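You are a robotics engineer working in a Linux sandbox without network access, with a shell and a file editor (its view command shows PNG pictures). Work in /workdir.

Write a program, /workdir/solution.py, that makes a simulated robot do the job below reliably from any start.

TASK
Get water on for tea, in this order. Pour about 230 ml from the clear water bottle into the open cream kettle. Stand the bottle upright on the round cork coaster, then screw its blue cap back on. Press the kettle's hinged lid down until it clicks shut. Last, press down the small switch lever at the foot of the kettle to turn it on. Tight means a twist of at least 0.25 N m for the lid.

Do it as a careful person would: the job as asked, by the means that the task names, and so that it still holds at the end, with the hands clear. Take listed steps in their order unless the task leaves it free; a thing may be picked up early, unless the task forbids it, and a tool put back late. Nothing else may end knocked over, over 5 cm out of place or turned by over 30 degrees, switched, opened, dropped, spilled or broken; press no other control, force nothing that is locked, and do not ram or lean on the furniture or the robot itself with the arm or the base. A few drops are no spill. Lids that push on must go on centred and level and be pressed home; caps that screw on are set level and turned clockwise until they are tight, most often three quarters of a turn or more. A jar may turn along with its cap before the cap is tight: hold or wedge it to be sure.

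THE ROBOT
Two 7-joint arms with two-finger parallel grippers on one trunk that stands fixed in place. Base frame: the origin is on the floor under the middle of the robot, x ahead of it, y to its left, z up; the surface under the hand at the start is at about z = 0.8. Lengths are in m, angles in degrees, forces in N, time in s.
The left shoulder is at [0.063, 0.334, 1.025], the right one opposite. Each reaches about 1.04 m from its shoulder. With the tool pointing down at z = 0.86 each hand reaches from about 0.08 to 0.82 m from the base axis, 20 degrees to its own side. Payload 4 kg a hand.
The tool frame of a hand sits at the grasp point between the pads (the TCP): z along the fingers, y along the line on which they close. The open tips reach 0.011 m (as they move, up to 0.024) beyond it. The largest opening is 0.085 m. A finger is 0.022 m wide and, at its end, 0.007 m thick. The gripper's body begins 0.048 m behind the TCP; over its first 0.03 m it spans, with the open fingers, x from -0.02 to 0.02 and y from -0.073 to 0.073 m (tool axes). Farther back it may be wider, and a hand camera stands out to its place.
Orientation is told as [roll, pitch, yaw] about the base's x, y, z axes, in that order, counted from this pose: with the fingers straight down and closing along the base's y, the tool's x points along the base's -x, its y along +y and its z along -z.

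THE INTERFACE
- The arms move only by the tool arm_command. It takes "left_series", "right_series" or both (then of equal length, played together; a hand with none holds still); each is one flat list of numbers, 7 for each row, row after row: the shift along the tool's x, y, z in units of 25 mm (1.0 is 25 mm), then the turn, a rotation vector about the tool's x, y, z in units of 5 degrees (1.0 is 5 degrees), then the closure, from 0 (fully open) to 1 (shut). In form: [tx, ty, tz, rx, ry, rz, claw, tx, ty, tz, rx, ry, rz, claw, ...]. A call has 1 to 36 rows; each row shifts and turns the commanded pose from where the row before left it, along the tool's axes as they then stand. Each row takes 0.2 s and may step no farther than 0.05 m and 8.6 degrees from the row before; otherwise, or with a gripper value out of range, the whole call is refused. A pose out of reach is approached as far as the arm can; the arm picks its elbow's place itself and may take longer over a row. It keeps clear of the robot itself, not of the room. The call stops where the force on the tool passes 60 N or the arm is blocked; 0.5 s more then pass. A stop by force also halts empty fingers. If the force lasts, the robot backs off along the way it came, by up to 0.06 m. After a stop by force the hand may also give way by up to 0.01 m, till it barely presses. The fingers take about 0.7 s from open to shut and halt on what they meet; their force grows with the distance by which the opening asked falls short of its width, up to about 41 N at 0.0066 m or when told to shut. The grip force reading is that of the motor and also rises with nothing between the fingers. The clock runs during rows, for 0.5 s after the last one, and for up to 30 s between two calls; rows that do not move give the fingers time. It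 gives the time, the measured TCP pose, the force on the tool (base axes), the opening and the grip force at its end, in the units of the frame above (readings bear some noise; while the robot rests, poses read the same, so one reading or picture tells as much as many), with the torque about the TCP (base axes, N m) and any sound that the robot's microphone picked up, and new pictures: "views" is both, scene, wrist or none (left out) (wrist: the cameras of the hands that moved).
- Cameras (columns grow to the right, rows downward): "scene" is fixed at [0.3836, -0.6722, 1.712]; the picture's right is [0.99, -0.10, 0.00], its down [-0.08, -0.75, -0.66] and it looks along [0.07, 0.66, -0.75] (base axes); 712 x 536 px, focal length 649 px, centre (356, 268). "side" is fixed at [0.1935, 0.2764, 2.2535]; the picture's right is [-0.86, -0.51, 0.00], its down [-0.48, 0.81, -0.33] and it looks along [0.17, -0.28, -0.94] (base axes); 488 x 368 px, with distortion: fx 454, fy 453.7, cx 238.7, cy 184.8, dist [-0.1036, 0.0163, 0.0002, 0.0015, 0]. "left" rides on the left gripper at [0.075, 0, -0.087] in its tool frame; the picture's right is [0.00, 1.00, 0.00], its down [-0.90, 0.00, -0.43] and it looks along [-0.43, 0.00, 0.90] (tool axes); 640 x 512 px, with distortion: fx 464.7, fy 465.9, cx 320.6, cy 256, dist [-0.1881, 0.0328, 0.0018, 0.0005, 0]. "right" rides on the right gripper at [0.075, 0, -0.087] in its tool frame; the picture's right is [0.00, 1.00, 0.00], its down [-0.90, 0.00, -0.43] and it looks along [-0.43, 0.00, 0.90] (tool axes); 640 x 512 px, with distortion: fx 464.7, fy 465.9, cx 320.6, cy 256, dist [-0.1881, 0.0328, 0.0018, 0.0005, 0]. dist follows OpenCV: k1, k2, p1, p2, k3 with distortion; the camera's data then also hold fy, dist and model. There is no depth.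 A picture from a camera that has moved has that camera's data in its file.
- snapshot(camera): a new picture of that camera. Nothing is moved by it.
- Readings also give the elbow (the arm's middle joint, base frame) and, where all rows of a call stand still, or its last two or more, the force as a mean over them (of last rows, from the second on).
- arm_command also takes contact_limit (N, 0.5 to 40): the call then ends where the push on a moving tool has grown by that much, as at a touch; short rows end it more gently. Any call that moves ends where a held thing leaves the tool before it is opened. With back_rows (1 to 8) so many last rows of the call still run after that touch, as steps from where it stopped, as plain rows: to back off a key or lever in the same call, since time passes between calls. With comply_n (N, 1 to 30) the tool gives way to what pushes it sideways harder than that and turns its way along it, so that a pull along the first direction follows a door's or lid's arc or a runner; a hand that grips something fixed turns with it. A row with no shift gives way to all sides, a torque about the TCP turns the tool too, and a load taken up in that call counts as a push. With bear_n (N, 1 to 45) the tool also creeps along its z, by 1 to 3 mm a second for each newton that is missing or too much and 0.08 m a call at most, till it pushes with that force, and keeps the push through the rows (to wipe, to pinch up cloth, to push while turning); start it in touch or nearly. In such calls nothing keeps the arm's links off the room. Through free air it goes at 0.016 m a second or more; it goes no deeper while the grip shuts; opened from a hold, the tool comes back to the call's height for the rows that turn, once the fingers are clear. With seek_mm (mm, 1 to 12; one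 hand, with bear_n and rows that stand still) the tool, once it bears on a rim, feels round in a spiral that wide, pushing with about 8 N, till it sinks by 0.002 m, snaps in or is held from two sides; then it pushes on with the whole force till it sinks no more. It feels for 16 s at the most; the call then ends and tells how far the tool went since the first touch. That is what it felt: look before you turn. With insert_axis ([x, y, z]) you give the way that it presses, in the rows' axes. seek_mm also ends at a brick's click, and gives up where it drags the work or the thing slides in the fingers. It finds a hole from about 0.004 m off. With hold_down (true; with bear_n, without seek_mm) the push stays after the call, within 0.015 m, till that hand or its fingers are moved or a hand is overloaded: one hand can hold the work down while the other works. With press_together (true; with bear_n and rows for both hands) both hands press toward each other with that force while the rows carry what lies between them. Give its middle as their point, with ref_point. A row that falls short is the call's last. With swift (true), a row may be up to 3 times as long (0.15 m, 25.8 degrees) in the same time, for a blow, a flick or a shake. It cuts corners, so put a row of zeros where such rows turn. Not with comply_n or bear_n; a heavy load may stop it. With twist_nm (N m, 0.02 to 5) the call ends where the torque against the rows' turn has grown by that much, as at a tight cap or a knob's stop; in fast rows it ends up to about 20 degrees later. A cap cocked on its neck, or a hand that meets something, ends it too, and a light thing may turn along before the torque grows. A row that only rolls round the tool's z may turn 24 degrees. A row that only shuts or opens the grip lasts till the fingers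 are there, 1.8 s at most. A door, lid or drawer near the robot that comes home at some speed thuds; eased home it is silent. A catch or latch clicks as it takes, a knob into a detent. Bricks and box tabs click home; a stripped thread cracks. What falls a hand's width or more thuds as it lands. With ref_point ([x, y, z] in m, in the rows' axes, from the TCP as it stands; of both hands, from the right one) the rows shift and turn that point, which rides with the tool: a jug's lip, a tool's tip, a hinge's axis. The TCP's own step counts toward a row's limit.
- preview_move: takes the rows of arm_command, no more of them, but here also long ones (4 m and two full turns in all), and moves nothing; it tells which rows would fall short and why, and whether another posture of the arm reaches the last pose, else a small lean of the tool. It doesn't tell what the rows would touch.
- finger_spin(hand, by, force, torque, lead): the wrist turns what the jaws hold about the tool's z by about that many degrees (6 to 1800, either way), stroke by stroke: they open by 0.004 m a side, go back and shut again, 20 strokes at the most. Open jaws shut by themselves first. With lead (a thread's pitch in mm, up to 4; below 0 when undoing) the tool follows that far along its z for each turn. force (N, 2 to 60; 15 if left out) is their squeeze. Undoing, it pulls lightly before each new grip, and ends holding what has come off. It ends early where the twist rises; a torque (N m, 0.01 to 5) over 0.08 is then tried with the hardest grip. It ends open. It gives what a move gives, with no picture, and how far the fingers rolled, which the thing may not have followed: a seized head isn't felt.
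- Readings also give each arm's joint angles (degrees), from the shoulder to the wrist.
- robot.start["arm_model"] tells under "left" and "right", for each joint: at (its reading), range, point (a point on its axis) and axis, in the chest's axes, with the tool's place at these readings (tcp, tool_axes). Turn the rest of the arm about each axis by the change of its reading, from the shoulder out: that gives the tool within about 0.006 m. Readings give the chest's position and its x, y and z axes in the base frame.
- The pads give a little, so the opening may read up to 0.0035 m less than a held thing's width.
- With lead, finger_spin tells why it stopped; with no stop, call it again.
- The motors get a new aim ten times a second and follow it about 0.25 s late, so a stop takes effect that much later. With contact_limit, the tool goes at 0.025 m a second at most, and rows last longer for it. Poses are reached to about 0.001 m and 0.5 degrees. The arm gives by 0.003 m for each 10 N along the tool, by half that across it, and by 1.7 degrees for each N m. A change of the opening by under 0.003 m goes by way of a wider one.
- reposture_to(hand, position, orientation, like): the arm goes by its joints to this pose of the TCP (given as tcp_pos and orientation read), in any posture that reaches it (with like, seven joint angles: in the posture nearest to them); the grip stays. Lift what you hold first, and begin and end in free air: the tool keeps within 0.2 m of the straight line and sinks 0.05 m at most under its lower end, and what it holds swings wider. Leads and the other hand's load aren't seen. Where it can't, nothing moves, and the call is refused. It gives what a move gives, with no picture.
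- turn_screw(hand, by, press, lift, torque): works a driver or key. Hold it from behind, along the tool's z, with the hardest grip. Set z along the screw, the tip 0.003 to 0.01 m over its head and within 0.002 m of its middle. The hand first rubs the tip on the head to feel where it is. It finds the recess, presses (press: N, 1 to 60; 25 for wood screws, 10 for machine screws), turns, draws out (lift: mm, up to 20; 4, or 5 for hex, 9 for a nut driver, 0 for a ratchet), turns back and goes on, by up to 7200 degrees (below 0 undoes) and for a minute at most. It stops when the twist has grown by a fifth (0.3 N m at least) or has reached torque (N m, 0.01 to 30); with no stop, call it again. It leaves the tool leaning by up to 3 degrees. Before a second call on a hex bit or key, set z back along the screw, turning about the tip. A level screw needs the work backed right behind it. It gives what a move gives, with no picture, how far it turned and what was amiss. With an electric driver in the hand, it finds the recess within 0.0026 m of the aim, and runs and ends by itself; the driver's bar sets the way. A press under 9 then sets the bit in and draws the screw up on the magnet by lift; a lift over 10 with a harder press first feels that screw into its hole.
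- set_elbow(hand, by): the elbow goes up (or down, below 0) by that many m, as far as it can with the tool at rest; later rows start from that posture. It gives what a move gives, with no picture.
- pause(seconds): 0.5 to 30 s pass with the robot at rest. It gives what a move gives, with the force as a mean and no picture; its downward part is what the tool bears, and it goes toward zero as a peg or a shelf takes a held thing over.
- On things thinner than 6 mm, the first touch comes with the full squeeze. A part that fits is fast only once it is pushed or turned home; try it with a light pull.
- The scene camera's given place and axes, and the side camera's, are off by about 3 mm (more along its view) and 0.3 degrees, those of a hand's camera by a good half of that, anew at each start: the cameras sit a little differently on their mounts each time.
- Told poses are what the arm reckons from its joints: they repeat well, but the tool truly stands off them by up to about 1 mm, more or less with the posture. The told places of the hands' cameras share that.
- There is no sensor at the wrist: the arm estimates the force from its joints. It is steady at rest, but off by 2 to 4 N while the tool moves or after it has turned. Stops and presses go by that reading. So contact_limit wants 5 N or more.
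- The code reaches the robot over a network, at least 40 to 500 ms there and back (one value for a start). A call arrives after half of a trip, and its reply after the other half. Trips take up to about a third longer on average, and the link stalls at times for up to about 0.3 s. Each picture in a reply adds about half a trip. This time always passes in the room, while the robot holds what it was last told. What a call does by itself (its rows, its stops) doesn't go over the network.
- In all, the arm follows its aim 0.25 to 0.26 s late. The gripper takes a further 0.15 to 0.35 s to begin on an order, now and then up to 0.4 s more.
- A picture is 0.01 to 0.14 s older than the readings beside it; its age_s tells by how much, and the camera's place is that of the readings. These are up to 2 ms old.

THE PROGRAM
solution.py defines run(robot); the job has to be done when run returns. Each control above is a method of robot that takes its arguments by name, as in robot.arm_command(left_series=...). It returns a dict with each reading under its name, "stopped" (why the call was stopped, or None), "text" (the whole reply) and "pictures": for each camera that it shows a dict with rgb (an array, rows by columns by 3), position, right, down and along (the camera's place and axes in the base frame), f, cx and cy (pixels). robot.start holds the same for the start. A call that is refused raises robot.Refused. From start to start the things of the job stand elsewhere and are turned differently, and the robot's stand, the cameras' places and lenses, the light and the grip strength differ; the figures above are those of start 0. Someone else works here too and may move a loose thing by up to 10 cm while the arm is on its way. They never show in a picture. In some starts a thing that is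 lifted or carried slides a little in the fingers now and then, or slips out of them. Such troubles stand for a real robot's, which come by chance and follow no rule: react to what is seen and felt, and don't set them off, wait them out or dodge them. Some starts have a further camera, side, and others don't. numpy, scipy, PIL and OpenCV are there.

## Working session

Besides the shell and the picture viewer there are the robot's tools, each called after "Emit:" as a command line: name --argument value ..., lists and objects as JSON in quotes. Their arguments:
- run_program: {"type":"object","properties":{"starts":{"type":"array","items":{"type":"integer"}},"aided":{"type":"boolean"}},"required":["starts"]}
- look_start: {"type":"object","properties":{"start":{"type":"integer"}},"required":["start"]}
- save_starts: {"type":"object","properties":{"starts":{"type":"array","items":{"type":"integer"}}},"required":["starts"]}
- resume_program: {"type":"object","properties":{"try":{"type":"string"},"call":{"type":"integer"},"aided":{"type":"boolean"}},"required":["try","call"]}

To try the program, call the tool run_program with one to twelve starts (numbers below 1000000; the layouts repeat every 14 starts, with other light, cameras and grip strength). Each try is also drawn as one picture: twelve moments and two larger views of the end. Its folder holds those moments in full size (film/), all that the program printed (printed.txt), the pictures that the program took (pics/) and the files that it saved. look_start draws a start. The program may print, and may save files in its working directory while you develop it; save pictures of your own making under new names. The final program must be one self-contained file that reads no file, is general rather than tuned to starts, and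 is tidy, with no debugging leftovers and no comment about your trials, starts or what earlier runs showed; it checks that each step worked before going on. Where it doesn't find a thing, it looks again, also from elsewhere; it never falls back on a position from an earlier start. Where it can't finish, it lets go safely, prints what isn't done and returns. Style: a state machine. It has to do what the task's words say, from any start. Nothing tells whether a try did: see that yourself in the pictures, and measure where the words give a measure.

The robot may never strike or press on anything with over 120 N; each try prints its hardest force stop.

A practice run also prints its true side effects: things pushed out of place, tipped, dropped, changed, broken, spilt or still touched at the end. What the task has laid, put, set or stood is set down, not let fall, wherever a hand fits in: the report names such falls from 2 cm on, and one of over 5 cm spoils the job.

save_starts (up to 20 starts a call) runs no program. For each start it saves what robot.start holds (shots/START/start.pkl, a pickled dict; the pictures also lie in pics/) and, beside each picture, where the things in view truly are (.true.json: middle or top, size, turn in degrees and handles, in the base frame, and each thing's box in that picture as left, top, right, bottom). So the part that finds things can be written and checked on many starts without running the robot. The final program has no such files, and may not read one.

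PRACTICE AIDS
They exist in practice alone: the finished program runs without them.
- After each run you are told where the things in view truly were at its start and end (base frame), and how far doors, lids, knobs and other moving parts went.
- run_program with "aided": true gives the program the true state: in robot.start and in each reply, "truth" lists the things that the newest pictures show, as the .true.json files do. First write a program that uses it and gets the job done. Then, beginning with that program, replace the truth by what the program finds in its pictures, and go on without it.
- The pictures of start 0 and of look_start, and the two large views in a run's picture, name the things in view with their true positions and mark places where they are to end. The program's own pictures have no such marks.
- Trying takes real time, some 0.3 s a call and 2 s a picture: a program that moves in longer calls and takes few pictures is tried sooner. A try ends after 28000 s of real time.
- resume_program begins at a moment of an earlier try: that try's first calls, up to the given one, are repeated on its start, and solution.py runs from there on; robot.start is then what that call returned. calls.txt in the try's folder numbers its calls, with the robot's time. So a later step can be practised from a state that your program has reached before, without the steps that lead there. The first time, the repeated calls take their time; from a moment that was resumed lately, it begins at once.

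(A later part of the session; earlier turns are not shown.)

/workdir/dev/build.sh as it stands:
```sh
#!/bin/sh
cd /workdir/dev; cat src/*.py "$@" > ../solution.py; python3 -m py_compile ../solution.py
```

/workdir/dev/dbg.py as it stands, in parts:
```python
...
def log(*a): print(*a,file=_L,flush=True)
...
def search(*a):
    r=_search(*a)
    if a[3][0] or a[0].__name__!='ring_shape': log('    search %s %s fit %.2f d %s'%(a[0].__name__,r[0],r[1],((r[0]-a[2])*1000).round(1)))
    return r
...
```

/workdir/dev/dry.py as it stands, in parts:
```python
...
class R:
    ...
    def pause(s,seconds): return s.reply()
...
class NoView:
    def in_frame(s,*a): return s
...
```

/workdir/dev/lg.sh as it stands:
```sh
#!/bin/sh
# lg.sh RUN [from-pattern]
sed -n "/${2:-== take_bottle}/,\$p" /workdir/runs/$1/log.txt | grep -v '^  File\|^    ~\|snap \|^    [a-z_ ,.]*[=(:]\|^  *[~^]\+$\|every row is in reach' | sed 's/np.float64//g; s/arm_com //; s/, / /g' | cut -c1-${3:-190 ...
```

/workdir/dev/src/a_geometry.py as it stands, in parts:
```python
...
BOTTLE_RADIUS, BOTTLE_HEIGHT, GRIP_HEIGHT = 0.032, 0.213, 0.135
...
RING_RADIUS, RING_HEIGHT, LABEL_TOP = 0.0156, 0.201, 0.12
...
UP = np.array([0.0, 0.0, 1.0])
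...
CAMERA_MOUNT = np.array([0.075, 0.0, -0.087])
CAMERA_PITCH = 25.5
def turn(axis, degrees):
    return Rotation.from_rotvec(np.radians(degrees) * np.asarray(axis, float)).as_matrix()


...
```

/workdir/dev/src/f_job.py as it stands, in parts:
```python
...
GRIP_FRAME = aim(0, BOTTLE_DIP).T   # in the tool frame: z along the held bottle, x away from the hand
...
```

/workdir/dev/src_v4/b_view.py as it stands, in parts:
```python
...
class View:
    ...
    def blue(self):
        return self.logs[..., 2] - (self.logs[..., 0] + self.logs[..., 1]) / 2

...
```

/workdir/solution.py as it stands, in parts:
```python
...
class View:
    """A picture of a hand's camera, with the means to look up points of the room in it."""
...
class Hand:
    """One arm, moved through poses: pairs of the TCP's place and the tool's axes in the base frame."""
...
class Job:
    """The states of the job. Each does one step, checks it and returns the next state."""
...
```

View /workdir/runs/026_start125/film.png

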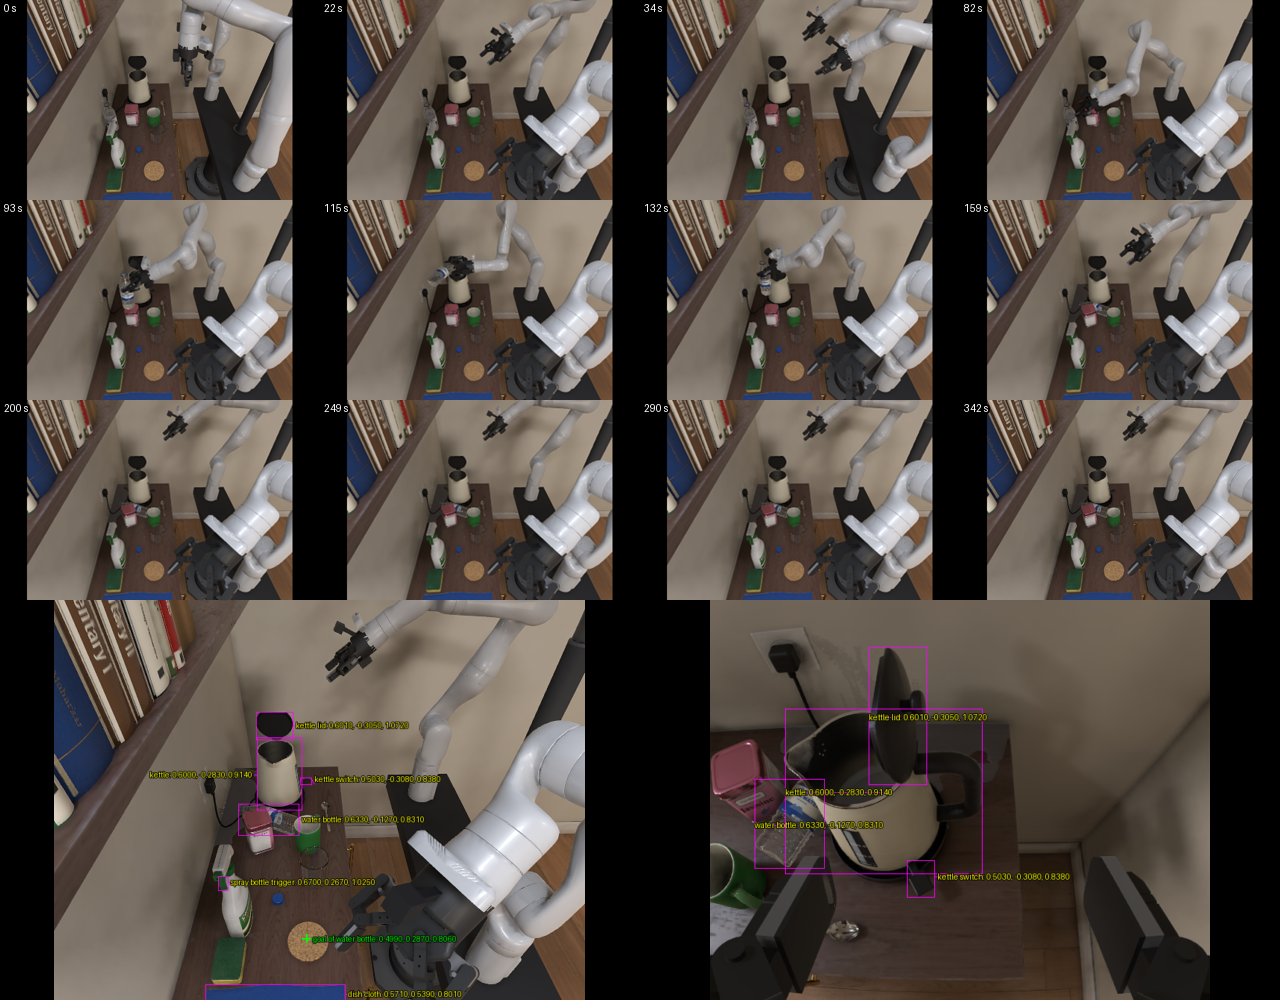

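```bash
cd /workdir; cp -r dev/src dev/src_v5; ls runs/026_start125 runs/026_start125/pics runs/026_start125/film | head -120 | tr '\n' ' '; echo; sed -n 25,75p runs/026_start125/calls.txt | cut -c1-200
```

```text
runs/026_start125: calls.txt film film.png pics printed.txt solution.py  runs/026_start125/film: 00_0s.png 01_22s.png 02_34s.png 03_82s.png 04_93s.png 05_115s.png 06_132s.png 07_159s.png 08_200s.png 09_249s.png 10_290s.png 11_342s.png  runs/026_start125/pics: 000_left.json 000_left.png 000_right.json 000_right.png 000_scene.json 000_scene.png 000_side.json 000_side.png 006_right.json 006_right.png 008_right.json 008_right.png 010_right.json 010_right.png 013_right.json 013_right.png 015_right.json 015_right.png 019_left.json 019_left.png 021_left.json 021_left.png 023_left.json 023_left.png 025_left.json 025_left.png 028_left.json 028_left.png 035_right.json 035_right.png 038_right.json 038_right.png 040_right.json 040_right.png 044_right.json 044_right.png 048_right.json 048_right.png 050_right.json 050_right.png 068_right.json 068_right.png 080_right.json 080_right.png 082_right.json 082_right.png 084_right.json 084_right.png 087_right.json 087_right.png 089_right.json 089_right.png 092_left.json 092_left.png 094_left.json 094_left.png 097_left.json 097_left.png 099_left.json 099_left.png 101_left.json 101_left.png 109_right.json 109_right.png 111_right.json 111_right.png 113_right.json 113_right.png 115_right.json 115_right.png 117_right.json 117_right.png 121_left.json 121_left.png 123_left.json 123_left.png 125_left.json 125_left.png 127_left.json 127_left.png 129_left.json 129_left.png 138_right.json 138_right.png 140_right.json 140_right.png 142_right.json 142_right.png 144_right.json 144_right.png 146_right.json 146_right.png 150_left.json 150_left.png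 152_left.json 152_left.png 154_left.json 
25 67.2 s arm_command
26 75.9 s reposture_to
27 78.4 s arm_command
28 78.5 s snapshot
29 82.3 s arm_command
30 82.3 s snapshot
31 84.9 s arm_command
32 85.0 s snapshot
33 86.3 s arm_command
34 88.0 s arm_command
35 88.0 s snapshot
36 89.9 s arm_command
37 93.0 s arm_command
38 93.1 s snapshot
39 95.5 s arm_command
40 95.7 s snapshot
41 100.9 s arm_command
42 108.7 s arm_command
43 110.2 s arm_command
44 112.8 s pause
45 115.3 s pause
46 117.9 s pause
47 120.5 s pause
48 123.0 s pause
49 125.6 s pause
50 126.7 s pause
51 132.5 s arm_command
52 134.0 s pause
53 134.1 s snapshot
54 135.8 s reposture_to
55 136.6 s arm_command
56 140.3 s arm_command
57 141.1 s reposture_to
58 143.4 s arm_command
59 150.6 s reposture_to
60 151.4 s arm_command
61 153.2 s arm_command
62 154.1 s arm_command
63 154.2 s snapshot
64 155.6 s arm_command
65 155.6 s snapshot
66 157.0 s arm_command
67 157.1 s snapshot
68 158.6 s arm_command
69 158.6 s snapshot
70 160.1 s arm_command
71 160.2 s snapshot
72 163.2 s arm_command
73 164.7 s arm_command
74 164.8 s snapshot
75 166.2 s arm_command
```

```bash
cd /workdir; ls runs/026_start131/pics/*right.png | head -16 | xargs -n1 basename | tr '\n' ' '; cat mont.py; cat dev/res.py
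```

```text
000_right.png 006_right.png 008_right.png 010_right.png 013_right.png 015_right.png 035_right.png 038_right.png 040_right.png 044_right.png 048_right.png 050_right.png 069_right.png 086_right.png 088_right.png 090_right.png import sys,cv2,numpy as np
def mont(files,out,cols,w,labels=None):
    ims=[]
    for i,f in enumerate(files):
        im=cv2.imread(f) if isinstance(f,str) else f
        h=int(im.shape[0]*w/im.shape[1]); im=cv2.resize(im,(w,h),interpolation=cv2.INTER_AREA if w<im.shape[1] else cv2.INTER_CUBIC)
        if labels: cv2.putText(im,str(labels[i]),(4,16),0,0.55,(0,255,255),2)
        ims.append(im)
    H=max(i.shape[0] for i in ims)
    ims=[np.pad(i,((0,H-i.shape[0]),(0,0),(0,0))) for i in ims]
    while len(ims)%cols: ims.append(np.zeros_like(ims[0]))
    cv2.imwrite(out,np.vstack([np.hstack(ims[i:i+cols]) for i in range(0,len(ims),cols)]))
if __name__=='__main__':
    mont(sys.argv[4:],sys.argv[1],int(sys.argv[2]),int(sys.argv[3]),[f[-28:] for f in sys.argv[4:]])
import sys,glob,subprocess,re,pickle
AM=pickle.load(open('/workdir/shots/0/start.pkl','rb'))['arm_model']
run,state=sys.argv[1:3]; k=int(sys.argv[3]) if len(sys.argv)>3 else 0
f=sorted(glob.glob(f'/workdir/runs/{run}/job_*_{state}.pkl'),key=lambda x:int(re.search(r'job_(\d+)',x)[1]))[k]; n=int(re.search(r'job_(\d+)',f)[1])
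open('/workdir/dev/_res.py','w').write(f'\nRESUME={open(f,"rb").read()!r}\nARM_MODEL={AM!r}\nRESUME_N={n}\nRESUME_STATE={state!r}\n')
subprocess.run(['/workdir/dev/build.sh','dbg.py','_res.py',*sys.argv[4:]]); print('resume',run,'call',n)
```

```bash
cd /workdir; a=runs/026_start125/pics; b=runs/026_start131/pics; python3 mont.py v/m.png 3 520 $a/044_right.png $a/050_right.png $a/068_right.png $b/044_right.png $b/050_right.png $b/069_right.png
```

```text
(no output)
```

View /workdir/v/m.png

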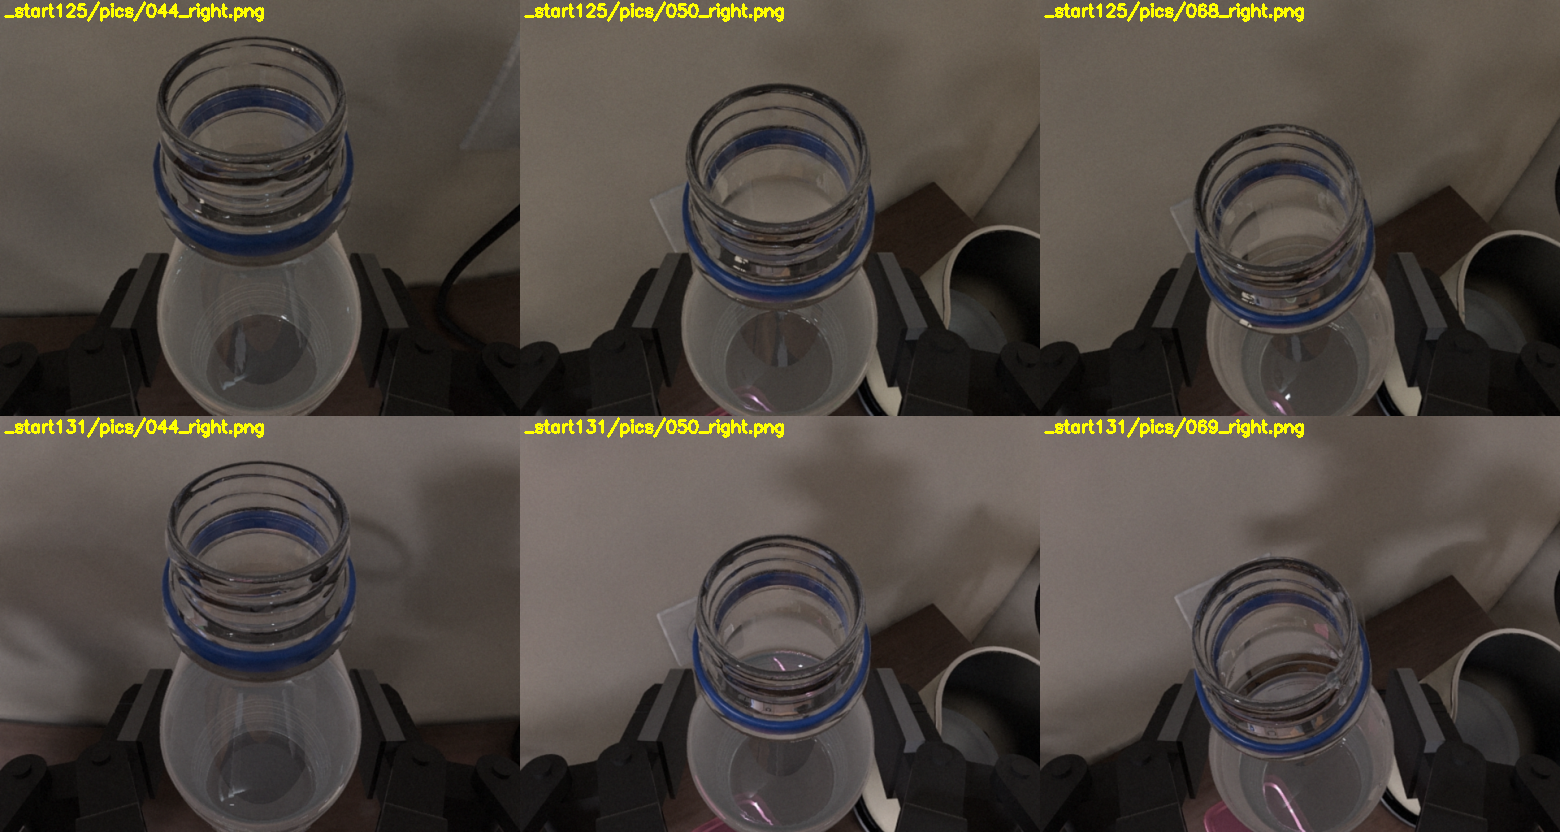

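```bash
cd /workdir; cp solution.py dev/clean_026.py; cat dev/x_stop.py; cat > dev/x_truth.py <<'EOF'

# ---- log the true bottle in the grip frame at each right-hand picture
_look=Hand.look
def _look2(self):
    r=self.robot.snapshot(camera=self.side)
    for t in r.get('truth') or []:
        if t['name']=='water bottle': log('      TRUE', {k:v for k,v in t.items() if k not in('box','name','size')})
    return View(r["pictures"][self.side], self.opening)
Hand.look=_look2
EOF
cat > dev/x_stop2.py <<'EOF'

def _end(self): return None
Job.take_cap=_end
Job.give_up=_end
EOF
dev/build.sh dbg.py x_truth.py x_stop2.py
```

```text
Job.shut_lid=lambda s:None
```

Emit:
run_program --starts '[125,127,131]' --aided true

```text
start 125: the program ran to its end; ended at 179 s after 70 calls; force stops 0; side effects: none; picture: runs/027_start125/film.png
truly, at the start (base frame, m): water bottle middle [0.745, 0.015, 0.906], turned -173.0 degrees; kettle middle [0.6, -0.283, 0.914], turned -90.0 degrees; coaster top [0.499, 0.287, 0.806], turned 32.0 degrees; kettle lid middle [0.601, -0.305, 1.072], turned to 82.0 degrees (shut 0.0, open 82.0); kettle switch middle [0.503, -0.307, 0.838], turned to 0.0 degrees (shut 0.0, open 14.0); spray bottle trigger middle [0.67, 0.267, 1.025], turned to -0.0 degrees (shut 0.0, open 20.0); tumbler middle [0.48, 0.1, 0.846], turned -90.0 degrees; mug middle [0.49, -0.04, 0.847], turned -120.0 degrees; teaspoon middle [0.435, -0.15, 0.807], turned -85.0 degrees; lid middle [0.63, -0.04, 0.907], turned -90.0 degrees
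truly, at the end (base frame, m): water bottle middle [0.506, 0.287, 0.912], turned -116.0 degrees; kettle middle [0.6, -0.283, 0.914], turned -90.0 degrees; coaster top [0.499, 0.287, 0.806], turned 32.0 degrees; kettle lid middle [0.601, -0.305, 1.072], turned to 81.8 degrees (shut 0.0, open 82.0); kettle switch middle [0.503, -0.307, 0.838], turned to 0.0 degrees (shut 0.0, open 14.0); spray bottle trigger middle [0.67, 0.267, 1.025], turned to -0.0 degrees (shut 0.0, open 20.0); dish cloth middle [0.571, 0.539, 0.801], its own corners [[0.41, 0.692, 0.801], [0.418, 0.389, 0.802], [0.722, 0.392, 0.801], [0.714, 0.694, 0.803]], 100% lying open
truly, parts that move: kettle lid turns from 0 (shut) to 82 (open) degrees: 82 at the start, 81.8 to 82 on the way, 81.8 at the end; kettle switch turns from 0 (shut) to 14 (open) degrees: 0 at the start, 0 to 0 on the way, 0 at the end; spray bottle trigger turns from 0 (shut) to 20 (open) degrees: -0 at the start, -0 to -0 on the way, -0 at the end; top sideboard drawer slides from 0 (shut) to 308 (open) mm: 0 at the start, 0 to 0 on the way, 0 at the end

start 127: the program ran to its end; ended at 178 s after 70 calls; force stops 0; side effects: none; picture: runs/027_start127/film.png
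truly, at the start (base frame, m): water bottle middle [0.773, 0.127, 0.906], turned -107.0 degrees; kettle middle [0.65, -0.233, 0.914], turned -90.0 degrees; coaster top [0.476, 0.31, 0.806], turned -93.0 degrees; kettle lid middle [0.651, -0.255, 1.072], turned to 82.0 degrees (shut 0.0, open 82.0); kettle switch middle [0.553, -0.257, 0.838], turned to 0.0 degrees (shut 0.0, open 14.0); tumbler middle [0.53, 0.15, 0.846], turned -90.0 degrees; mug middle [0.54, 0.01, 0.847], turned -120.0 degrees
truly, at the end (base frame, m): water bottle middle [0.475, 0.305, 0.912], turned -79.0 degrees; kettle middle [0.65, -0.233, 0.914], turned -90.0 degrees; coaster top [0.476, 0.31, 0.806], turned -93.0 degrees; kettle lid middle [0.651, -0.255, 1.072], turned to 81.8 degrees (shut 0.0, open 82.0); kettle switch middle [0.553, -0.257, 0.838], turned to 0.0 degrees (shut 0.0, open 14.0); spray bottle trigger middle [0.72, 0.317, 1.025], turned to -0.0 degrees (shut 0.0, open 20.0)
truly, parts that move: kettle lid turns from 0 (shut) to 82 (open) degrees: 82 at the start, 81.8 to 82 on the way, 81.8 at the end; kettle switch turns from 0 (shut) to 14 (open) degrees: 0 at the start, 0 to 0 on the way, 0 at the end; spray bottle trigger turns from 0 (shut) to 20 (open) degrees: -0 at the start, -0 to -0 on the way, -0 at the end; top sideboard drawer slides from 0 (shut) to 308 (open) mm: 0 at the start, 0 to 0 on the way, 0 at the end

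start 131: the program ran to its end; ended at 177 s after 70 calls; force stops 0; side effects: none; picture: runs/027_start131/film.png
truly, at the start (base frame, m): water bottle middle [0.802, 0.168, 0.906], turned -47.0 degrees; kettle middle [0.65, -0.184, 0.914], turned -90.0 degrees; coaster top [0.583, 0.396, 0.806], turned 22.0 degrees; kettle lid middle [0.651, -0.205, 1.072], turned to 82.0 degrees (shut 0.0, open 82.0); kettle switch middle [0.553, -0.208, 0.838], turned to 0.0 degrees (shut 0.0, open 14.0); teaspoon middle [0.485, -0.05, 0.807], turned -85.0 degrees
truly, at the end (base frame, m): water bottle middle [0.588, 0.397, 0.912], turned 5.0 degrees; kettle middle [0.65, -0.184, 0.914], turned -90.0 degrees; coaster top [0.583, 0.396, 0.806], turned 22.0 degrees; kettle lid middle [0.651, -0.205, 1.072], turned to 81.8 degrees (shut 0.0, open 82.0); kettle switch middle [0.553, -0.208, 0.838], turned to 0.0 degrees (shut 0.0, open 14.0); spray bottle trigger middle [0.72, 0.367, 1.025], turned to -0.0 degrees (shut 0.0, open 20.0)
truly, parts that move: kettle lid turns from 0 (shut) to 82 (open) degrees: 82 at the start, 81.8 to 82 on the way, 81.8 at the end; kettle switch turns from 0 (shut) to 14 (open) degrees: 0 at the start, 0 to 0 on the way, 0 at the end; spray bottle trigger turns from 0 (shut) to 20 (open) degrees: -0 at the start, -0 to -0 on the way, -0 at the end; top sideboard drawer slides from 0 (shut) to 308 (open) mm: 0 at the start, 0 to 0 on the way, 0 at the end
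```

```bash
cd /workdir; dev/lg.sh 027_start125 take_bottle 230 | head -60; cat > solution.py <<'EOF'
import numpy as np
def run(robot):
    r=robot.pause(seconds=.5)
    print({k:r[k] for k in ('clock','right_tcp_pos','right_orientation','right_gripper_width','right_grip_force','right_contact_force','right_wrist_torque')})
    for cam in ('right','scene'):
        s=robot.snapshot(camera=cam)
    print([{k:v for k,v in t.items() if k!='box'} for t in s['truth'] if t['name']=='water bottle'])
EOF
```

```text
== take_bottle after call 24 cpu 28 lean None full None
25 r t 66.1 [0.4208 -0.359 1.2213] w 0.0851 q [2 -27 7 113 -2 44 6] F [-3.1 2.1 -1.1]  
    ranked [(-5 14) (-10 16) (-15 15) (-20 16) (0 9)]
26 repostu r t 74.6 [0.4199 0.026 1.2204] w 0.0851 q [36 18 -54 89 -106 -91 78] F [-3.5 2.6 -1.0]  
27 r t 77.3 [0.616 0.0266 1.0098] w 0.0851 q [26 43 -43 95 -80 -71 61] F [-4.1 1.2 -0.2]  
      TRUE {'centre': [0.745 0.015 0.906] 'yaw': -173.0 'tilt': 0 'foot_top_z': [0.8 1.013]}
    search ring_shape [0.7445 0.0167 1.001 ] fit 0.78 d [-0.5  1.7  0. ]
29 r t 81.1 [0.684 0.0211 0.9697] w 0.0851 q [24 49 -39 88 -75 -66 62] F [-2.0 0.2 -0.2] {'contact_limit': 12} 
      TRUE {'centre': [0.745 0.015 0.906] 'yaw': -173.0 'tilt': 0 'foot_top_z': [0.8 1.013]}
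    search ring_shape [0.7442 0.0167 1.001 ] fit 0.81 d [-0.2  0.   0. ]
31 r t 83.8 [0.7267 0.019 0.9445] w 0.0851 q [23 54 -38 83 -72 -62 64] F [0.3 0.6 1.0] {'contact_limit': 12} 
      TRUE {'centre': [0.745 0.015 0.906] 'yaw': -173.0 'tilt': 0 'foot_top_z': [0.8 1.013]}
    search ring_shape [0.7438 0.0166 1.001 ] fit 0.72 d [-0.5 -0.1  0. ]
33 r t 85.3 [0.7438 0.0161 0.9346] w 0.0851 q [22 56 -37 81 -71 -60 65] F [0.5 -0.6 -0.1] {'contact_limit': 12} 
34 r t 87.1 [0.7436 0.0162 0.9355] w 0.0592 q [22 56 -37 81 -71 -60 65] F [0.5 -1.4 1.5]  
    search water_shape [0.     0.     0.1403] fit 0.63 d [ 0.   0.  -9.7]
      TRUE {'centre': [0.746 0.016 0.907] 'yaw': -173.0 'tilt': 0 'foot_top_z': [0.8 1.014]}
    find_held_ring [0.     0.0662]
36 r t 88.8 [0.7407 0.0172 0.9486] w 0.0592 q [22 54 -37 81 -73 -60 66] F [1.1 -0.9 -6.3]  
37 r t 92.1 [0.6232 0.0274 1.1298] w 0.0592 q [25 34 -46 84 -91 -71 80] F [1.5 0.4 -4.9]  
      TRUTH water bottle [0.746 0.016 0.907] -> [0.625 0.027 1.101] 1
      TRUE {'centre': [0.625 0.027 1.101] 'yaw': -173.0 'tilt': 1 'foot_top_z': [0.993 1.208]}
    find_held_ring [0.     0.0653]
== pour after call 38 cpu 31 lean 0.0 full 402.21379127592826
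    ranked [(-25 15) (-35 14) (-15 19) (-5 20)]
39 r t 94.8 [0.6484 -0.089 1.1317] w 0.0592 q [25 38 -40 74 -97 -88 75] F [1.1 0.5 -3.8]  
      TRUTH water bottle [0.625 0.027 1.101] -> [0.65 -0.09 1.103] 0
      TRUE {'centre': [0.65 -0.09 1.103] 'yaw': 161.0 'tilt': 0 'foot_top_z': [0.996 1.21]}
    find_held_ring [-1.5     0.0665]
    search kettle_rim [ 0.5996 -0.2548  0.8   ] fit 0.71 d [ 0.  -3.3  0. ]
41 r t 100.2 [0.6396 -0.1721 1.1064] w 0.0592 q [-7 25 -46 125 -44 -59 -28] F [1.5 -1.0 -5.9]  
42 r t 107.9 [0.6417 -0.1661 1.1086] w 0.0592 q [-7 35 -48 129 -30 -79 -52] F [2.4 -1.5 -6.0]  
43 r t 109.5 [0.6421 -0.1656 1.1094] w 0.0592 q [-7 37 -48 130 -29 -82 -54] F [3.3 -2.1 -6.6]  
44 pause r t 112.0 [0.642 -0.1655 1.1097] w 0.0592 q [-7 37 -48 130 -29 -82 -54] F [2.9 -2.7 -6.7] {'seconds': 2} 
45 pause r t 114.6 [0.642 -0.1655 1.1097] w 0.0592 q [-7 37 -48 130 -29 -82 -54] F [2.6 -2.9 -6.7] {'seconds': 2} 
46 pause r t 117.2 [0.642 -0.1655 1.1098] w 0.0592 q [-7 37 -48 130 -29 -82 -54] F [3.0 -2.7 -6.3] {'seconds': 2} 
47 pause r t 119.7 [0.642 -0.1655 1.1098] w 0.0592 q [-7 37 -48 130 -29 -82 -54] F [2.7 -2.2 -6.6] {'seconds': 2} 
48 pause r t 122.3 [0.642 -0.1655 1.1098] w 0.0592 q [-7 37 -48 130 -29 -82 -54] F [2.8 -1.9 -6.2] {'seconds': 2} 
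49 pause r t 124.8 [0.642 -0.1655 1.1098] w 0.0592 q [-7 37 -48 130 -29 -82 -54] F [3.3 -1.4 -6.4] {'seconds': 2} 
50 pause r t 126.1 [0.642 -0.1655 1.1098] w 0.0592 q [-7 37 -48 130 -29 -82 -54] F [2.8 -1.7 -6.3] {'seconds': 0.7000000000000028} 
    wait tilt 88.76
51 r t 131.9 [0.648 -0.0891 1.1319] w 0.0592 q [26 37 -38 74 -98 -87 75] F [0.7 -0.3 -1.4]  
52 pause r t 133.4 [0.6479 -0.089 1.1317] w 0.0592 q [26 38 -38 74 -98 -88 75] F [0.3 -0.6 -2.4] {'seconds': 1.0} 
    wait tilt 0.10
      TRUE {'centre': [0.65 -0.091 1.103] 'yaw': 160.0 'tilt': 1 'foot_top_z': [0.996 1.21]}
    find_held_ring [0.     0.0654]
    search water_shape [ 0.0018  0.0009 -0.0717] fit 0.93 d [1.8 0.9 1.9]
== stand_bottle after call 53 cpu 33 lean -0.7309717982811467 full 402.21379127592826
54 repostu l t 141.0 [0.3344 0.4908 1.1136] w 0.0851 q [51 -43 97 109 -24 75 104] F [0.6 -1.4 2.1]  
      TRUE {'centre': [0.65 -0.091 1.103] 'yaw': 160.0 'tilt': 1 'foot_top_z': [0.996 1.21]}
    search coaster_shape [0.5027 0.2857 0.8   ] fit 0.99 d [ 0.7 -5.3  0. ]
    ranked [(50 83) (40 83) (60 73) (30 260) (70 61)]
56 r t 148.8 [0.5013 0.2859 1.1305] w 0.0589 q [28 37 -50 81 -97 -32 114] F [2.1 -1.5 -3.7]  
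      TRUTH water bottle [0.65 -0.091 1.103] -> [0.502 0.287 1.1] 1
      TRUE {'centre': [0.502 0.287 1.1] 'yaw': -116.0 'tilt': 1 'foot_top_z': [0.993 1.207]}
    search coaster_shape [0.5027 0.2853 0.8   ] fit 0.99 d [ 0.  -0.4  0. ]
58 r t 151.7 [0.5027 0.2855 1.0054] w 0.0589 q [30 45 -44 92 -62 -30 78] F [1.3 -0.9 -2.2]  
      TRUTH water bottle [0.502 0.287 1.1] -> [0.503 0.286 0.975] 1
      TRUE {'centre': [0.503 0.286 0.975] 'yaw': -116.0 'tilt': 1 'foot_top_z': [0.868 1.082]}
    search coaster_shape [0.5027 0.2858 0.8   ] fit 0.80 d [0.  0.4 0. ]
```

Emit:
resume_program --try "026_start125" --call 53 --aided true

```text
start 125: the program ran to its end; ended at 135 s after 3 calls; force stops 0; side effects: water is still touched; picture: runs/028_start125/film.png
truly, at the start (base frame, m): water bottle middle [0.745, 0.015, 0.906], turned -173.0 degrees; kettle middle [0.6, -0.283, 0.914], turned -90.0 degrees; coaster top [0.499, 0.287, 0.806], turned 32.0 degrees; kettle lid middle [0.601, -0.305, 1.072], turned to 82.0 degrees (shut 0.0, open 82.0); kettle switch middle [0.503, -0.307, 0.838], turned to 0.0 degrees (shut 0.0, open 14.0); spray bottle trigger middle [0.67, 0.267, 1.025], turned to -0.0 degrees (shut 0.0, open 20.0); tumbler middle [0.48, 0.1, 0.846], turned -90.0 degrees; mug middle [0.49, -0.04, 0.847], turned -120.0 degrees; teaspoon middle [0.435, -0.15, 0.807], turned -85.0 degrees; lid middle [0.63, -0.04, 0.907], turned -90.0 degrees
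truly, at the end (base frame, m): water bottle middle [0.65, -0.091, 1.097], turned 165.0 degrees; kettle middle [0.6, -0.283, 0.914], turned -90.0 degrees; coaster top [0.499, 0.287, 0.806], turned 32.0 degrees; kettle lid middle [0.601, -0.305, 1.072], turned to 81.8 degrees (shut 0.0, open 82.0); kettle switch middle [0.503, -0.307, 0.838], turned to 0.0 degrees (shut 0.0, open 14.0); kettle base plug middle [0.795, -0.11, 0.98], turned -90.0 degrees; lid middle [0.63, -0.04, 0.907], turned -90.0 degrees; tea tin middle [0.63, -0.04, 0.856], turned -90.0 degrees; kettle base cord middle [0.752, -0.145, 0.838]; mug middle [0.49, -0.04, 0.847], turned -120.0 degrees; kettle base middle [0.6, -0.252, 0.811], turned -90.0 degrees; spray bottle trigger middle [0.67, 0.267, 1.025], turned to -0.0 degrees (shut 0.0, open 20.0); tumbler middle [0.48, 0.1, 0.846], turned -90.0 degrees; spray bottle middle [0.67, 0.23, 0.935], turned -90.0 degrees; teaspoon middle [0.435, -0.15, 0.807], turned -85.0 degrees; lid middle [0.58, 0.17, 0.806], turned -90.0 degrees
truly, parts that move: kettle lid turns from 0 (shut) to 82 (open) degrees: 82 at the start, 81.8 to 82 on the way, 81.8 at the end; kettle switch turns from 0 (shut) to 14 (open) degrees: 0 at the start, 0 to 0 on the way, 0 at the end; spray bottle trigger turns from 0 (shut) to 20 (open) degrees: -0 at the start, -0 to -0 on the way, -0 at the end
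{'clock': 135.2, 'right_tcp_pos': [0.6488, -0.0881, 1.1381], 'right_orientation': [-0.2, 60.1, 148.1], 'right_gripper_width': 0.0589, 'right_grip_force': 32.5, 'right_contact_force': [-0.6, -0.1, -2.8], 'right_wrist_torque': [0.0, -0.18, 0.1]}
[{'name': 'water bottle', 'centre': [0.65, -0.091, 1.097], 'size': [0.064, 0.064, 0.213], 'yaw': 165.0, 'tilt': 4, 'foot_top_z': [0.987, 1.206]}]
```

```bash
cd /workdir; cat dev/data.py; cat > dev/t52.py <<'EOF'
import sys,glob,json,os,re,numpy as np,cv2
sys.path.insert(0,'/workdir/dev')
exec(open('/workdir/dev/clean_026.py').read())
from PIL import Image
T2C=np.array([[0,1,0],[-1,0,0],[0,0,1]])@turn([0,1,0],CAMERA_PITCH)
def load(f,op):
    j=json.load(open(f[:-4]+'.json')); j['rgb']=np.array(Image.open(f).convert('RGB')); return View(j,op)
def ingrip(v):
    ax=v.axes@T2C; p=v.origin-ax@CAMERA_MOUNT
    return v.in_frame(p,ax@GRIP_FRAME),p,ax
for d in sys.argv[1:]:
    out=[]
    for f in sorted(glob.glob(d+'/pics/*_right.png')):
        v=load(f,.059); g,p,ax=ingrip(v)
        if abs(ax[2,2]+.5)>.3 or p[0]<.45 or p[2]>1.16 or p[2]<.92: continue
        if (v.blue[60:420,180:460]>np.median(v.blue)+.5).sum()<2500: continue
        fits={lean:search(ring_shape,[g.in_frame(np.zeros(3),turn([0,1,0],lean))],(RING_HEIGHT-GRIP_HEIGHT-.009)*UP,(0,.006,.015),.003) for lean in np.arange(-12,13,1.5)}
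        l=max(fits,key=lambda l:fits[l][1]); out.append('%s z%.2f(%.1f y%.1f h%.1f f%.2f)'%(os.path.basename(f)[:3],p[2],l,fits[l][0][1]*1000,fits[l][0][2]*1000,fits[l][1]))
    print(d[5:],*out,flush=True)
EOF
export OMP_NUM_THREADS=1; (python3 dev/t52.py runs/026_start12* > dev/d1.txt & python3 dev/t52.py runs/026_start13* > dev/d2.txt; wait); cat dev/d1.txt dev/d2.txt
```

```text
import sys,glob,json,pickle,os,time,warnings
warnings.filterwarnings('ignore')
sys.path.insert(0,'/workdir')
for f in sorted(glob.glob('/workdir/dev/src/*.py')): exec(compile(open(f).read(),f,'exec'))
from mont import mont
np.set_printoptions(suppress=True,precision=4,linewidth=200)
def pic(fn):
    fn=fn.replace('.png',''); d=json.load(open(fn+'.json')); d['rgb']=cv2.imread(fn+'.png')[:,:,::-1].copy(); return d
def survey(s):
    d=f'/workdir/runs/{"010" if s in (1,6) else "011"}_start{s}'
    f=sorted(x for x in glob.glob(d+'/pics/*.png') if x.endswith(('left.png','right.png')) and '/000_' not in x)
    return [View(pic(x),.085) for x in f]
def truth(s):
    th={}
    for f in glob.glob(f'/workdir/shots/{s}/pics/*.true.json'):
        for t in json.load(open(f))['things']: th[t['name']]=t
    k=np.array(th['kettle']['centre'][:2])+[0,.034]; off=np.round((k-[.55,-.25])/.05)*.05
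    return dict(bottle=np.array(th['water bottle']['centre'][:2]),coaster=np.array(th['coaster'].get('top',th['coaster'].get('centre'))[:2]),kettle=k,cap=off+[.53,.17],off=off)
def show(fn,im): cv2.imwrite('/workdir/v/'+fn,np.clip(im,0,255).astype('u1')[...,::-1] if im.ndim==3 else np.clip(im,0,255).astype('u1'))
def toolpose(v):
    """tool pose from a view, by the nominal mount"""
    c2t=(np.array([[0,1,0],[-1,0,0],[0,0,1]])@turn([0,1,0],CAMERA_PITCH)).T
    R=v.axes@c2t.T; return v.origin-R@CAMERA_MOUNT,R
import re
def snaps(run):
    """(state, side, file, opening, following log lines) for each snapshot of a run"""
    d='/workdir/runs/'+run; out=[]; st=None; w={'l':.085,'r':.085}; pos={}
    files={s:[f for f in sorted(glob.glob(d+f'/pics/*_{s}.png')) if '/000_' not in f] for s in('left','right','scene','side')}
    L=open(d+'/log.txt').read().split('\n'); tr={}
    for i,l in enumerate(L):
        if l.startswith('=='): st=l.split()[1]
        m=re.match(r'\d+ \w+ ([lr]) t [\d.]+ (\[.*?\]) w ([\d.]+)',l)
        if m: w[m[1]]=float(m[3]); pos[m[1]]=np.array(eval(m[2]))
        m=re.match(r'\d+ snap (\w+)',l)
        if m:
            j=i+1
            while j<len(L) and L[j].startswith('  '): j+=1
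            for x in L[i+1:j]:
                t=re.match(r' +TRUTH (.*?) \[.*-> (\[.*?\])',x)
                if t: tr[t[1]]=np.array(eval(t[2]))
            out.append(dict(state=st,side=m[1],file=files[m[1]].pop(0),w=w.get(m[1][0],.085),pos=pos.get(m[1][0]),after='\n'.join(L[i+1:j]),truth=dict(tr),n=int(l.split()[0])))
    return out
def runs(*pre): return [os.path.basename(d) for p in pre for d in sorted(glob.glob(f'/workdir/runs/{p}*'))]
026_start124 040 z0.95(10.5 y0.0 h62.3 f0.63) 044 z0.94(3.0 y3.4 h64.3 f0.75) 048 z1.13(3.0 y3.6 h64.6 f0.81) 050 z1.13(1.5 y3.3 h65.6 f0.71) 067 z1.13(1.5 y3.2 h65.8 f0.70)
026_start125 040 z0.94(12.0 y-0.7 h61.0 f0.63) 044 z0.94(0.0 y1.3 h66.2 f0.76) 048 z1.13(0.0 y1.2 h65.5 f0.83) 050 z1.13(-3.0 y0.4 h58.5 f0.81) 068 z1.14(-6.0 y3.1 h53.0 f0.79)
026_start126 040 z0.95(10.5 y0.9 h62.9 f0.51) 044 z0.94(4.5 y-3.3 h60.3 f0.83) 047 z1.13(3.0 y-3.2 h62.2 f0.81) 050 z1.13(3.0 y-3.3 h62.4 f0.79) 068 z1.13(3.0 y-3.2 h62.6 f0.78)
026_start127 040 z0.94(7.5 y-0.9 h65.4 f0.73) 044 z0.94(-4.5 y-1.2 h69.1 f0.75) 048 z1.13(-1.5 y-3.0 h66.4 f0.73) 050 z1.13(9.0 y-1.8 h60.0 f0.67) 068 z1.13(10.5 y0.9 h58.4 f0.83) 125 z0.95(4.5 y2.4 h65.8 f0.62) 128 z0.94(0.0 y-1.1 h68.7 f0.50)
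026_start128 040 z0.95(9.0 y-2.7 h63.5 f0.57) 044 z0.94(1.5 y0.6 h65.5 f0.85) 048 z1.13(1.5 y0.7 h63.3 f0.83) 050 z1.13(0.0 y0.8 h65.4 f0.79) 067 z1.13(0.0 y0.9 h65.6 f0.80)
026_start129 041 z0.95(9.0 y-4.3 h64.3 f0.52) 045 z0.94(3.0 y-0.8 h63.2 f0.78) 049 z1.13(3.0 y-1.1 h62.7 f0.84) 051 z1.13(3.0 y-1.1 h62.6 f0.82) 068 z1.13(3.0 y-1.0 h62.9 f0.79)
026_start130 040 z0.95(7.5 y-2.7 h66.2 f0.50) 044 z0.94(4.5 y4.7 h63.0 f0.73) 048 z1.13(4.5 y4.8 h64.0 f0.70) 050 z1.13(4.5 y4.8 h62.8 f0.73) 067 z1.13(4.5 y4.6 h62.9 f0.76)
026_start131 040 z0.95(10.5 y1.7 h63.0 f0.56) 044 z0.94(1.5 y0.6 h63.5 f0.75) 048 z1.13(0.0 y-0.2 h59.8 f0.78) 050 z1.14(-4.5 y-0.1 h53.3 f0.69) 069 z1.14(-6.0 y3.3 h46.8 f0.79) 118 z0.95(12.0 y-0.9 h61.8 f0.52) 121 z0.94(1.5 y-0.4 h64.0 f0.86) 124 z1.13(1.5 y-0.5 h64.1 f0.86) 127 z1.13(0.0 y-0.5 h62.5 f0.83) 142 z1.13(0.0 y-0.2 h62.7 f0.81)
026_start132 040 z0.95(12.0 y0.4 h61.2 f0.47) 044 z0.94(1.5 y-0.7 h64.1 f0.83) 048 z1.13(1.5 y-0.6 h63.9 f0.78) 050 z1.13(0.0 y-0.8 h65.9 f0.78) 067 z1.13(0.0 y-0.7 h66.1 f0.76)
026_start133 040 z0.94(10.5 y-1.7 h64.6 f0.52) 044 z0.94(3.0 y3.0 h62.2 f0.76) 048 z1.13(1.5 y2.5 h63.0 f0.74) 050 z1.13(1.5 y2.5 h62.9 f0.71) 068 z1.13(1.5 y2.6 h63.3 f0.80)
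026_start134 041 z0.94(10.5 y-0.8 h62.4 f0.48) 045 z0.94(1.5 y-0.6 h64.4 f0.81) 049 z1.13(3.0 y-0.3 h63.3 f0.88) 051 z1.13(3.0 y-0.3 h63.2 f0.83) 068 z1.13(3.0 y-0.3 h63.6 f0.80)
026_start135 044 z0.95(12.0 y-1.0 h62.3 f0.57) 048 z0.94(1.5 y-2.4 h64.1 f0.69) 052 z1.13(3.0 y-2.2 h63.1 f0.79) 054 z1.13(1.5 y-2.4 h64.2 f0.74) 071 z1.13(3.0 y-2.2 h63.4 f0.81)
```

```bash
cd /workdir; grep -l "SETBACK" runs/*/log.txt | while read f; do echo $f $(grep SETBACK $f | cut -c11-90 | head -3); done | grep -i -E "slip|left the|come along|low water|off the coaster" | cut -c1-250; grep -h "find_held_ring" runs/02[2-5]*/log.txt | awk '{print $NF}' | tr -d ']' | sort -n | awk '{printf "%.0f\n",$1*1000}' | uniq -c | tr '\n' ' '
```

```text
runs/021_start43/log.txt take_cap the cap has left the fingers take_cap the left hand was stopped: stopped in row 5 (left hand): the force on
runs/021_start44/log.txt take_cap the cap has left the fingers
      5 59       6 60      14 61      21 62      17 63       9 64      12 65      21 66       8 67       2 69 
```

```bash
cd /workdir; ls runs | sed 's/_start/:/' | tr '\n' ' '; for r in $(ls -d runs/*_start34 runs/*_start35); do echo; echo $r; sed -n '/== take_bottle/,/== survey/p' $r/log.txt | tr -d "'," | cut -c1-200 | sed -n '9,24p'; done
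```

```text
002:0 003:0 004:0 005:0 006:0 007:0 008:0 009:0 010:1 010:6 011:0 011:10 011:11 011:12 011:13 011:2 011:3 011:4 011:5 011:7 011:8 011:9 012:0 013:0 014:0 014:5 015:0 015:5 016:14 016:15 016:16 016:17 016:18 016:19 017:20 017:21 017:22 017:23 017:24 017:25 018:24 019:24 020:26 020:27 020:28 020:29 020:30 020:31 020:32 020:33 020:34 020:35 020:36 020:37 021:38 021:39 021:40 021:41 021:42 021:43 021:44 021:45 021:46 021:47 021:48 021:49 022:38 022:39 022:43 022:45 022:46 022:47 022:49 022:50 022:51 022:55 022:56 022:58 023:46 024:45 024:46 024:47 024:50 024:56 024:58 025:112 025:113 025:114 025:115 025:116 025:117 025:118 025:119 025:120 025:121 025:122 025:123 026:124 026:125 026:126 026:127 026:128 026:129 026:130 026:131 026:132 026:133 026:134 026:135 027:125 027:127 027:131 028:125 
runs/020_start34
29 arm_com r t 83.7 [0.68 0.104 0.9699] w 0.0851 q [48 43 1 87 -84 -31 61] F [-1.4 1.9 -0.7]  
30 snap right
    search ring_shape [0.7388 0.114  1.001 ] fit 0.66 d [-0.7 -0.4  0. ]
31 arm_com r t 85.5 [0.7219 0.1102 0.9447] w 0.0851 q [46 49 2 81 -83 -29 61] F [-1.3 2.8 -1.6]  
32 snap right
    search ring_shape [0.7389 0.1147 1.001 ] fit 0.79 d [0.1 0.6 0. ]
33 arm_com r t 86.9 [0.7384 0.1151 0.9354] w 0.0851 q [45 52 2 77 -83 -28 62] F [-0.9 0.4 -0.1]  
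34 arm_com r t 88.9 [0.7382 0.1154 0.9358] w 0.0612 q [45 51 2 78 -82 -28 62] F [-1.8 1.7 2.0]  
    search water_shape [0.7396 0.1144 0.9416] fit 0.62 d [ 0.   0.  41.6]
    search water_shape [0.7388 0.114  0.9425] fit 0.64 d [ 0.   0.  42.5]
35 arm_com r t 90.4 [0.7373 0.1137 0.9524] w 0.0581 q [44 50 1 77 -86 -28 66] F [-0.5 2.1 0.1]  
36 pause r t 92.1 [0.7372 0.1138 0.9527] w 0.0566 q [44 50 1 77 -86 -28 67] F [-0.2 1.5 3.3] {seconds: 1} 
    wait tilt 0.05
37 snap right
      TRUTH water bottle [0.741 0.116 0.906] -> [0.738 0.114 0.906] 0
    search ring_shape [ 0.0009 -0.0006  0.0453] fit 0.55 d [  0.9  -0.6 -20.7]

runs/020_start35
29 arm_com r t 81.8 [0.6324 -0.0189 0.9685] w 0.0851 q [27 34 -19 112 -58 -42 42] F [-0.3 -0.8 3.8]  
30 snap right
    search ring_shape [ 0.6932 -0.0094  1.001 ] fit 0.69 d [ 2. -1.  0.]
31 arm_com r t 83.5 [0.6762 -0.0127 0.9454] w 0.0851 q [25 40 -19 105 -55 -40 43] F [-2.2 -2.6 1.2]  
32 snap right
    search ring_shape [ 0.6938 -0.0083  1.001 ] fit 0.74 d [0.6 1.  0. ]
33 arm_com r t 85.0 [0.6933 -0.0081 0.9353] w 0.0851 q [24 43 -19 103 -53 -39 43] F [0.6 -3.1 0.9]  
34 arm_com r t 86.9 [0.6933 -0.0085 0.9364] w 0.0588 q [24 42 -18 103 -53 -39 43] F [0.0 -3.2 2.8]  
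    search water_shape [ 0.6912 -0.0084  0.9418] fit 0.59 d [ 0.   0.  41.8]
    search water_shape [ 0.6932 -0.0094  0.9414] fit 0.58 d [ 0.   0.  41.4]
35 arm_com r t 88.2 [0.6909 -0.0086 0.9487] w 0.0588 q [25 41 -18 103 -55 -38 45] F [-0.2 -2.0 -3.8]  
36 pause r t 89.8 [0.6904 -0.0087 0.9482] w 0.0588 q [25 41 -18 103 -55 -38 44] F [-0.3 -1.6 -3.2] {seconds: 1} 
    wait tilt 0.15
37 snap right
      TRUTH water bottle [0.697 -0.008 0.906] -> [0.694 -0.007 0.919] 1
    search ring_shape [0.007  0.0026 0.0584] fit 0.82 d [ 7.   2.6 -7.6]
```

Emit:
resume_program --try "026_start125" --call 56 --aided true

```text
start 125: the program ran to its end; ended at 144 s after 3 calls; force stops 0; side effects: water is still touched; picture: runs/029_start125/film.png
truly, at the start (base frame, m): water bottle middle [0.745, 0.015, 0.906], turned -173.0 degrees; kettle middle [0.6, -0.283, 0.914], turned -90.0 degrees; coaster top [0.499, 0.287, 0.806], turned 32.0 degrees; kettle lid middle [0.601, -0.305, 1.072], turned to 82.0 degrees (shut 0.0, open 82.0); kettle switch middle [0.503, -0.307, 0.838], turned to 0.0 degrees (shut 0.0, open 14.0); spray bottle trigger middle [0.67, 0.267, 1.025], turned to -0.0 degrees (shut 0.0, open 20.0); tumbler middle [0.48, 0.1, 0.846], turned -90.0 degrees; mug middle [0.49, -0.04, 0.847], turned -120.0 degrees; teaspoon middle [0.435, -0.15, 0.807], turned -85.0 degrees; lid middle [0.63, -0.04, 0.907], turned -90.0 degrees
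truly, at the end (base frame, m): water bottle middle [0.741, 0.014, 1.088], turned -153.0 degrees; kettle middle [0.6, -0.283, 0.914], turned -90.0 degrees; coaster top [0.499, 0.287, 0.806], turned 32.0 degrees; kettle lid middle [0.601, -0.305, 1.072], turned to 81.8 degrees (shut 0.0, open 82.0); kettle switch middle [0.503, -0.307, 0.838], turned to 0.0 degrees (shut 0.0, open 14.0); kettle base plug middle [0.795, -0.11, 0.98], turned -90.0 degrees; lid middle [0.63, -0.04, 0.907], turned -90.0 degrees; spray bottle trigger middle [0.67, 0.267, 1.025], turned to -0.0 degrees (shut 0.0, open 20.0); tea tin middle [0.63, -0.04, 0.856], turned -90.0 degrees; spray bottle middle [0.67, 0.23, 0.935], turned -90.0 degrees; kettle base cord middle [0.752, -0.145, 0.838]; mug middle [0.49, -0.04, 0.847], turned -120.0 degrees; lid middle [0.58, 0.17, 0.806], turned -90.0 degrees; tumbler middle [0.48, 0.1, 0.846], turned -90.0 degrees; kettle base middle [0.6, -0.252, 0.811], turned -90.0 degrees; dish cloth middle [0.571, 0.539, 0.801], its own corners [[0.41, 0.692, 0.801], [0.418, 0.389, 0.802], [0.722, 0.392, 0.801], [0.714, 0.694, 0.803]], 100% lying open
truly, parts that move: kettle lid turns from 0 (shut) to 82 (open) degrees: 82 at the start, 81.8 to 82 on the way, 81.8 at the end; kettle switch turns from 0 (shut) to 14 (open) degrees: 0 at the start, 0 to 0 on the way, 0 at the end; spray bottle trigger turns from 0 (shut) to 20 (open) degrees: -0 at the start, -0 to -0 on the way, -0 at the end
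{'clock': 143.3, 'right_tcp_pos': [0.7436, 0.0158, 1.1301], 'right_orientation': [-0.1, 52.6, -170.1], 'right_gripper_width': 0.0589, 'right_grip_force': 32.0, 'right_contact_force': [0.4, 0.8, -2.9], 'right_wrist_torque': [-0.07, -0.14, -0.21]}
[{'name': 'water bottle', 'centre': [0.741, 0.014, 1.088], 'size': [0.064, 0.064, 0.213], 'yaw': -153.0, 'tilt': 5, 'foot_top_z': [0.979, 1.198]}]
```

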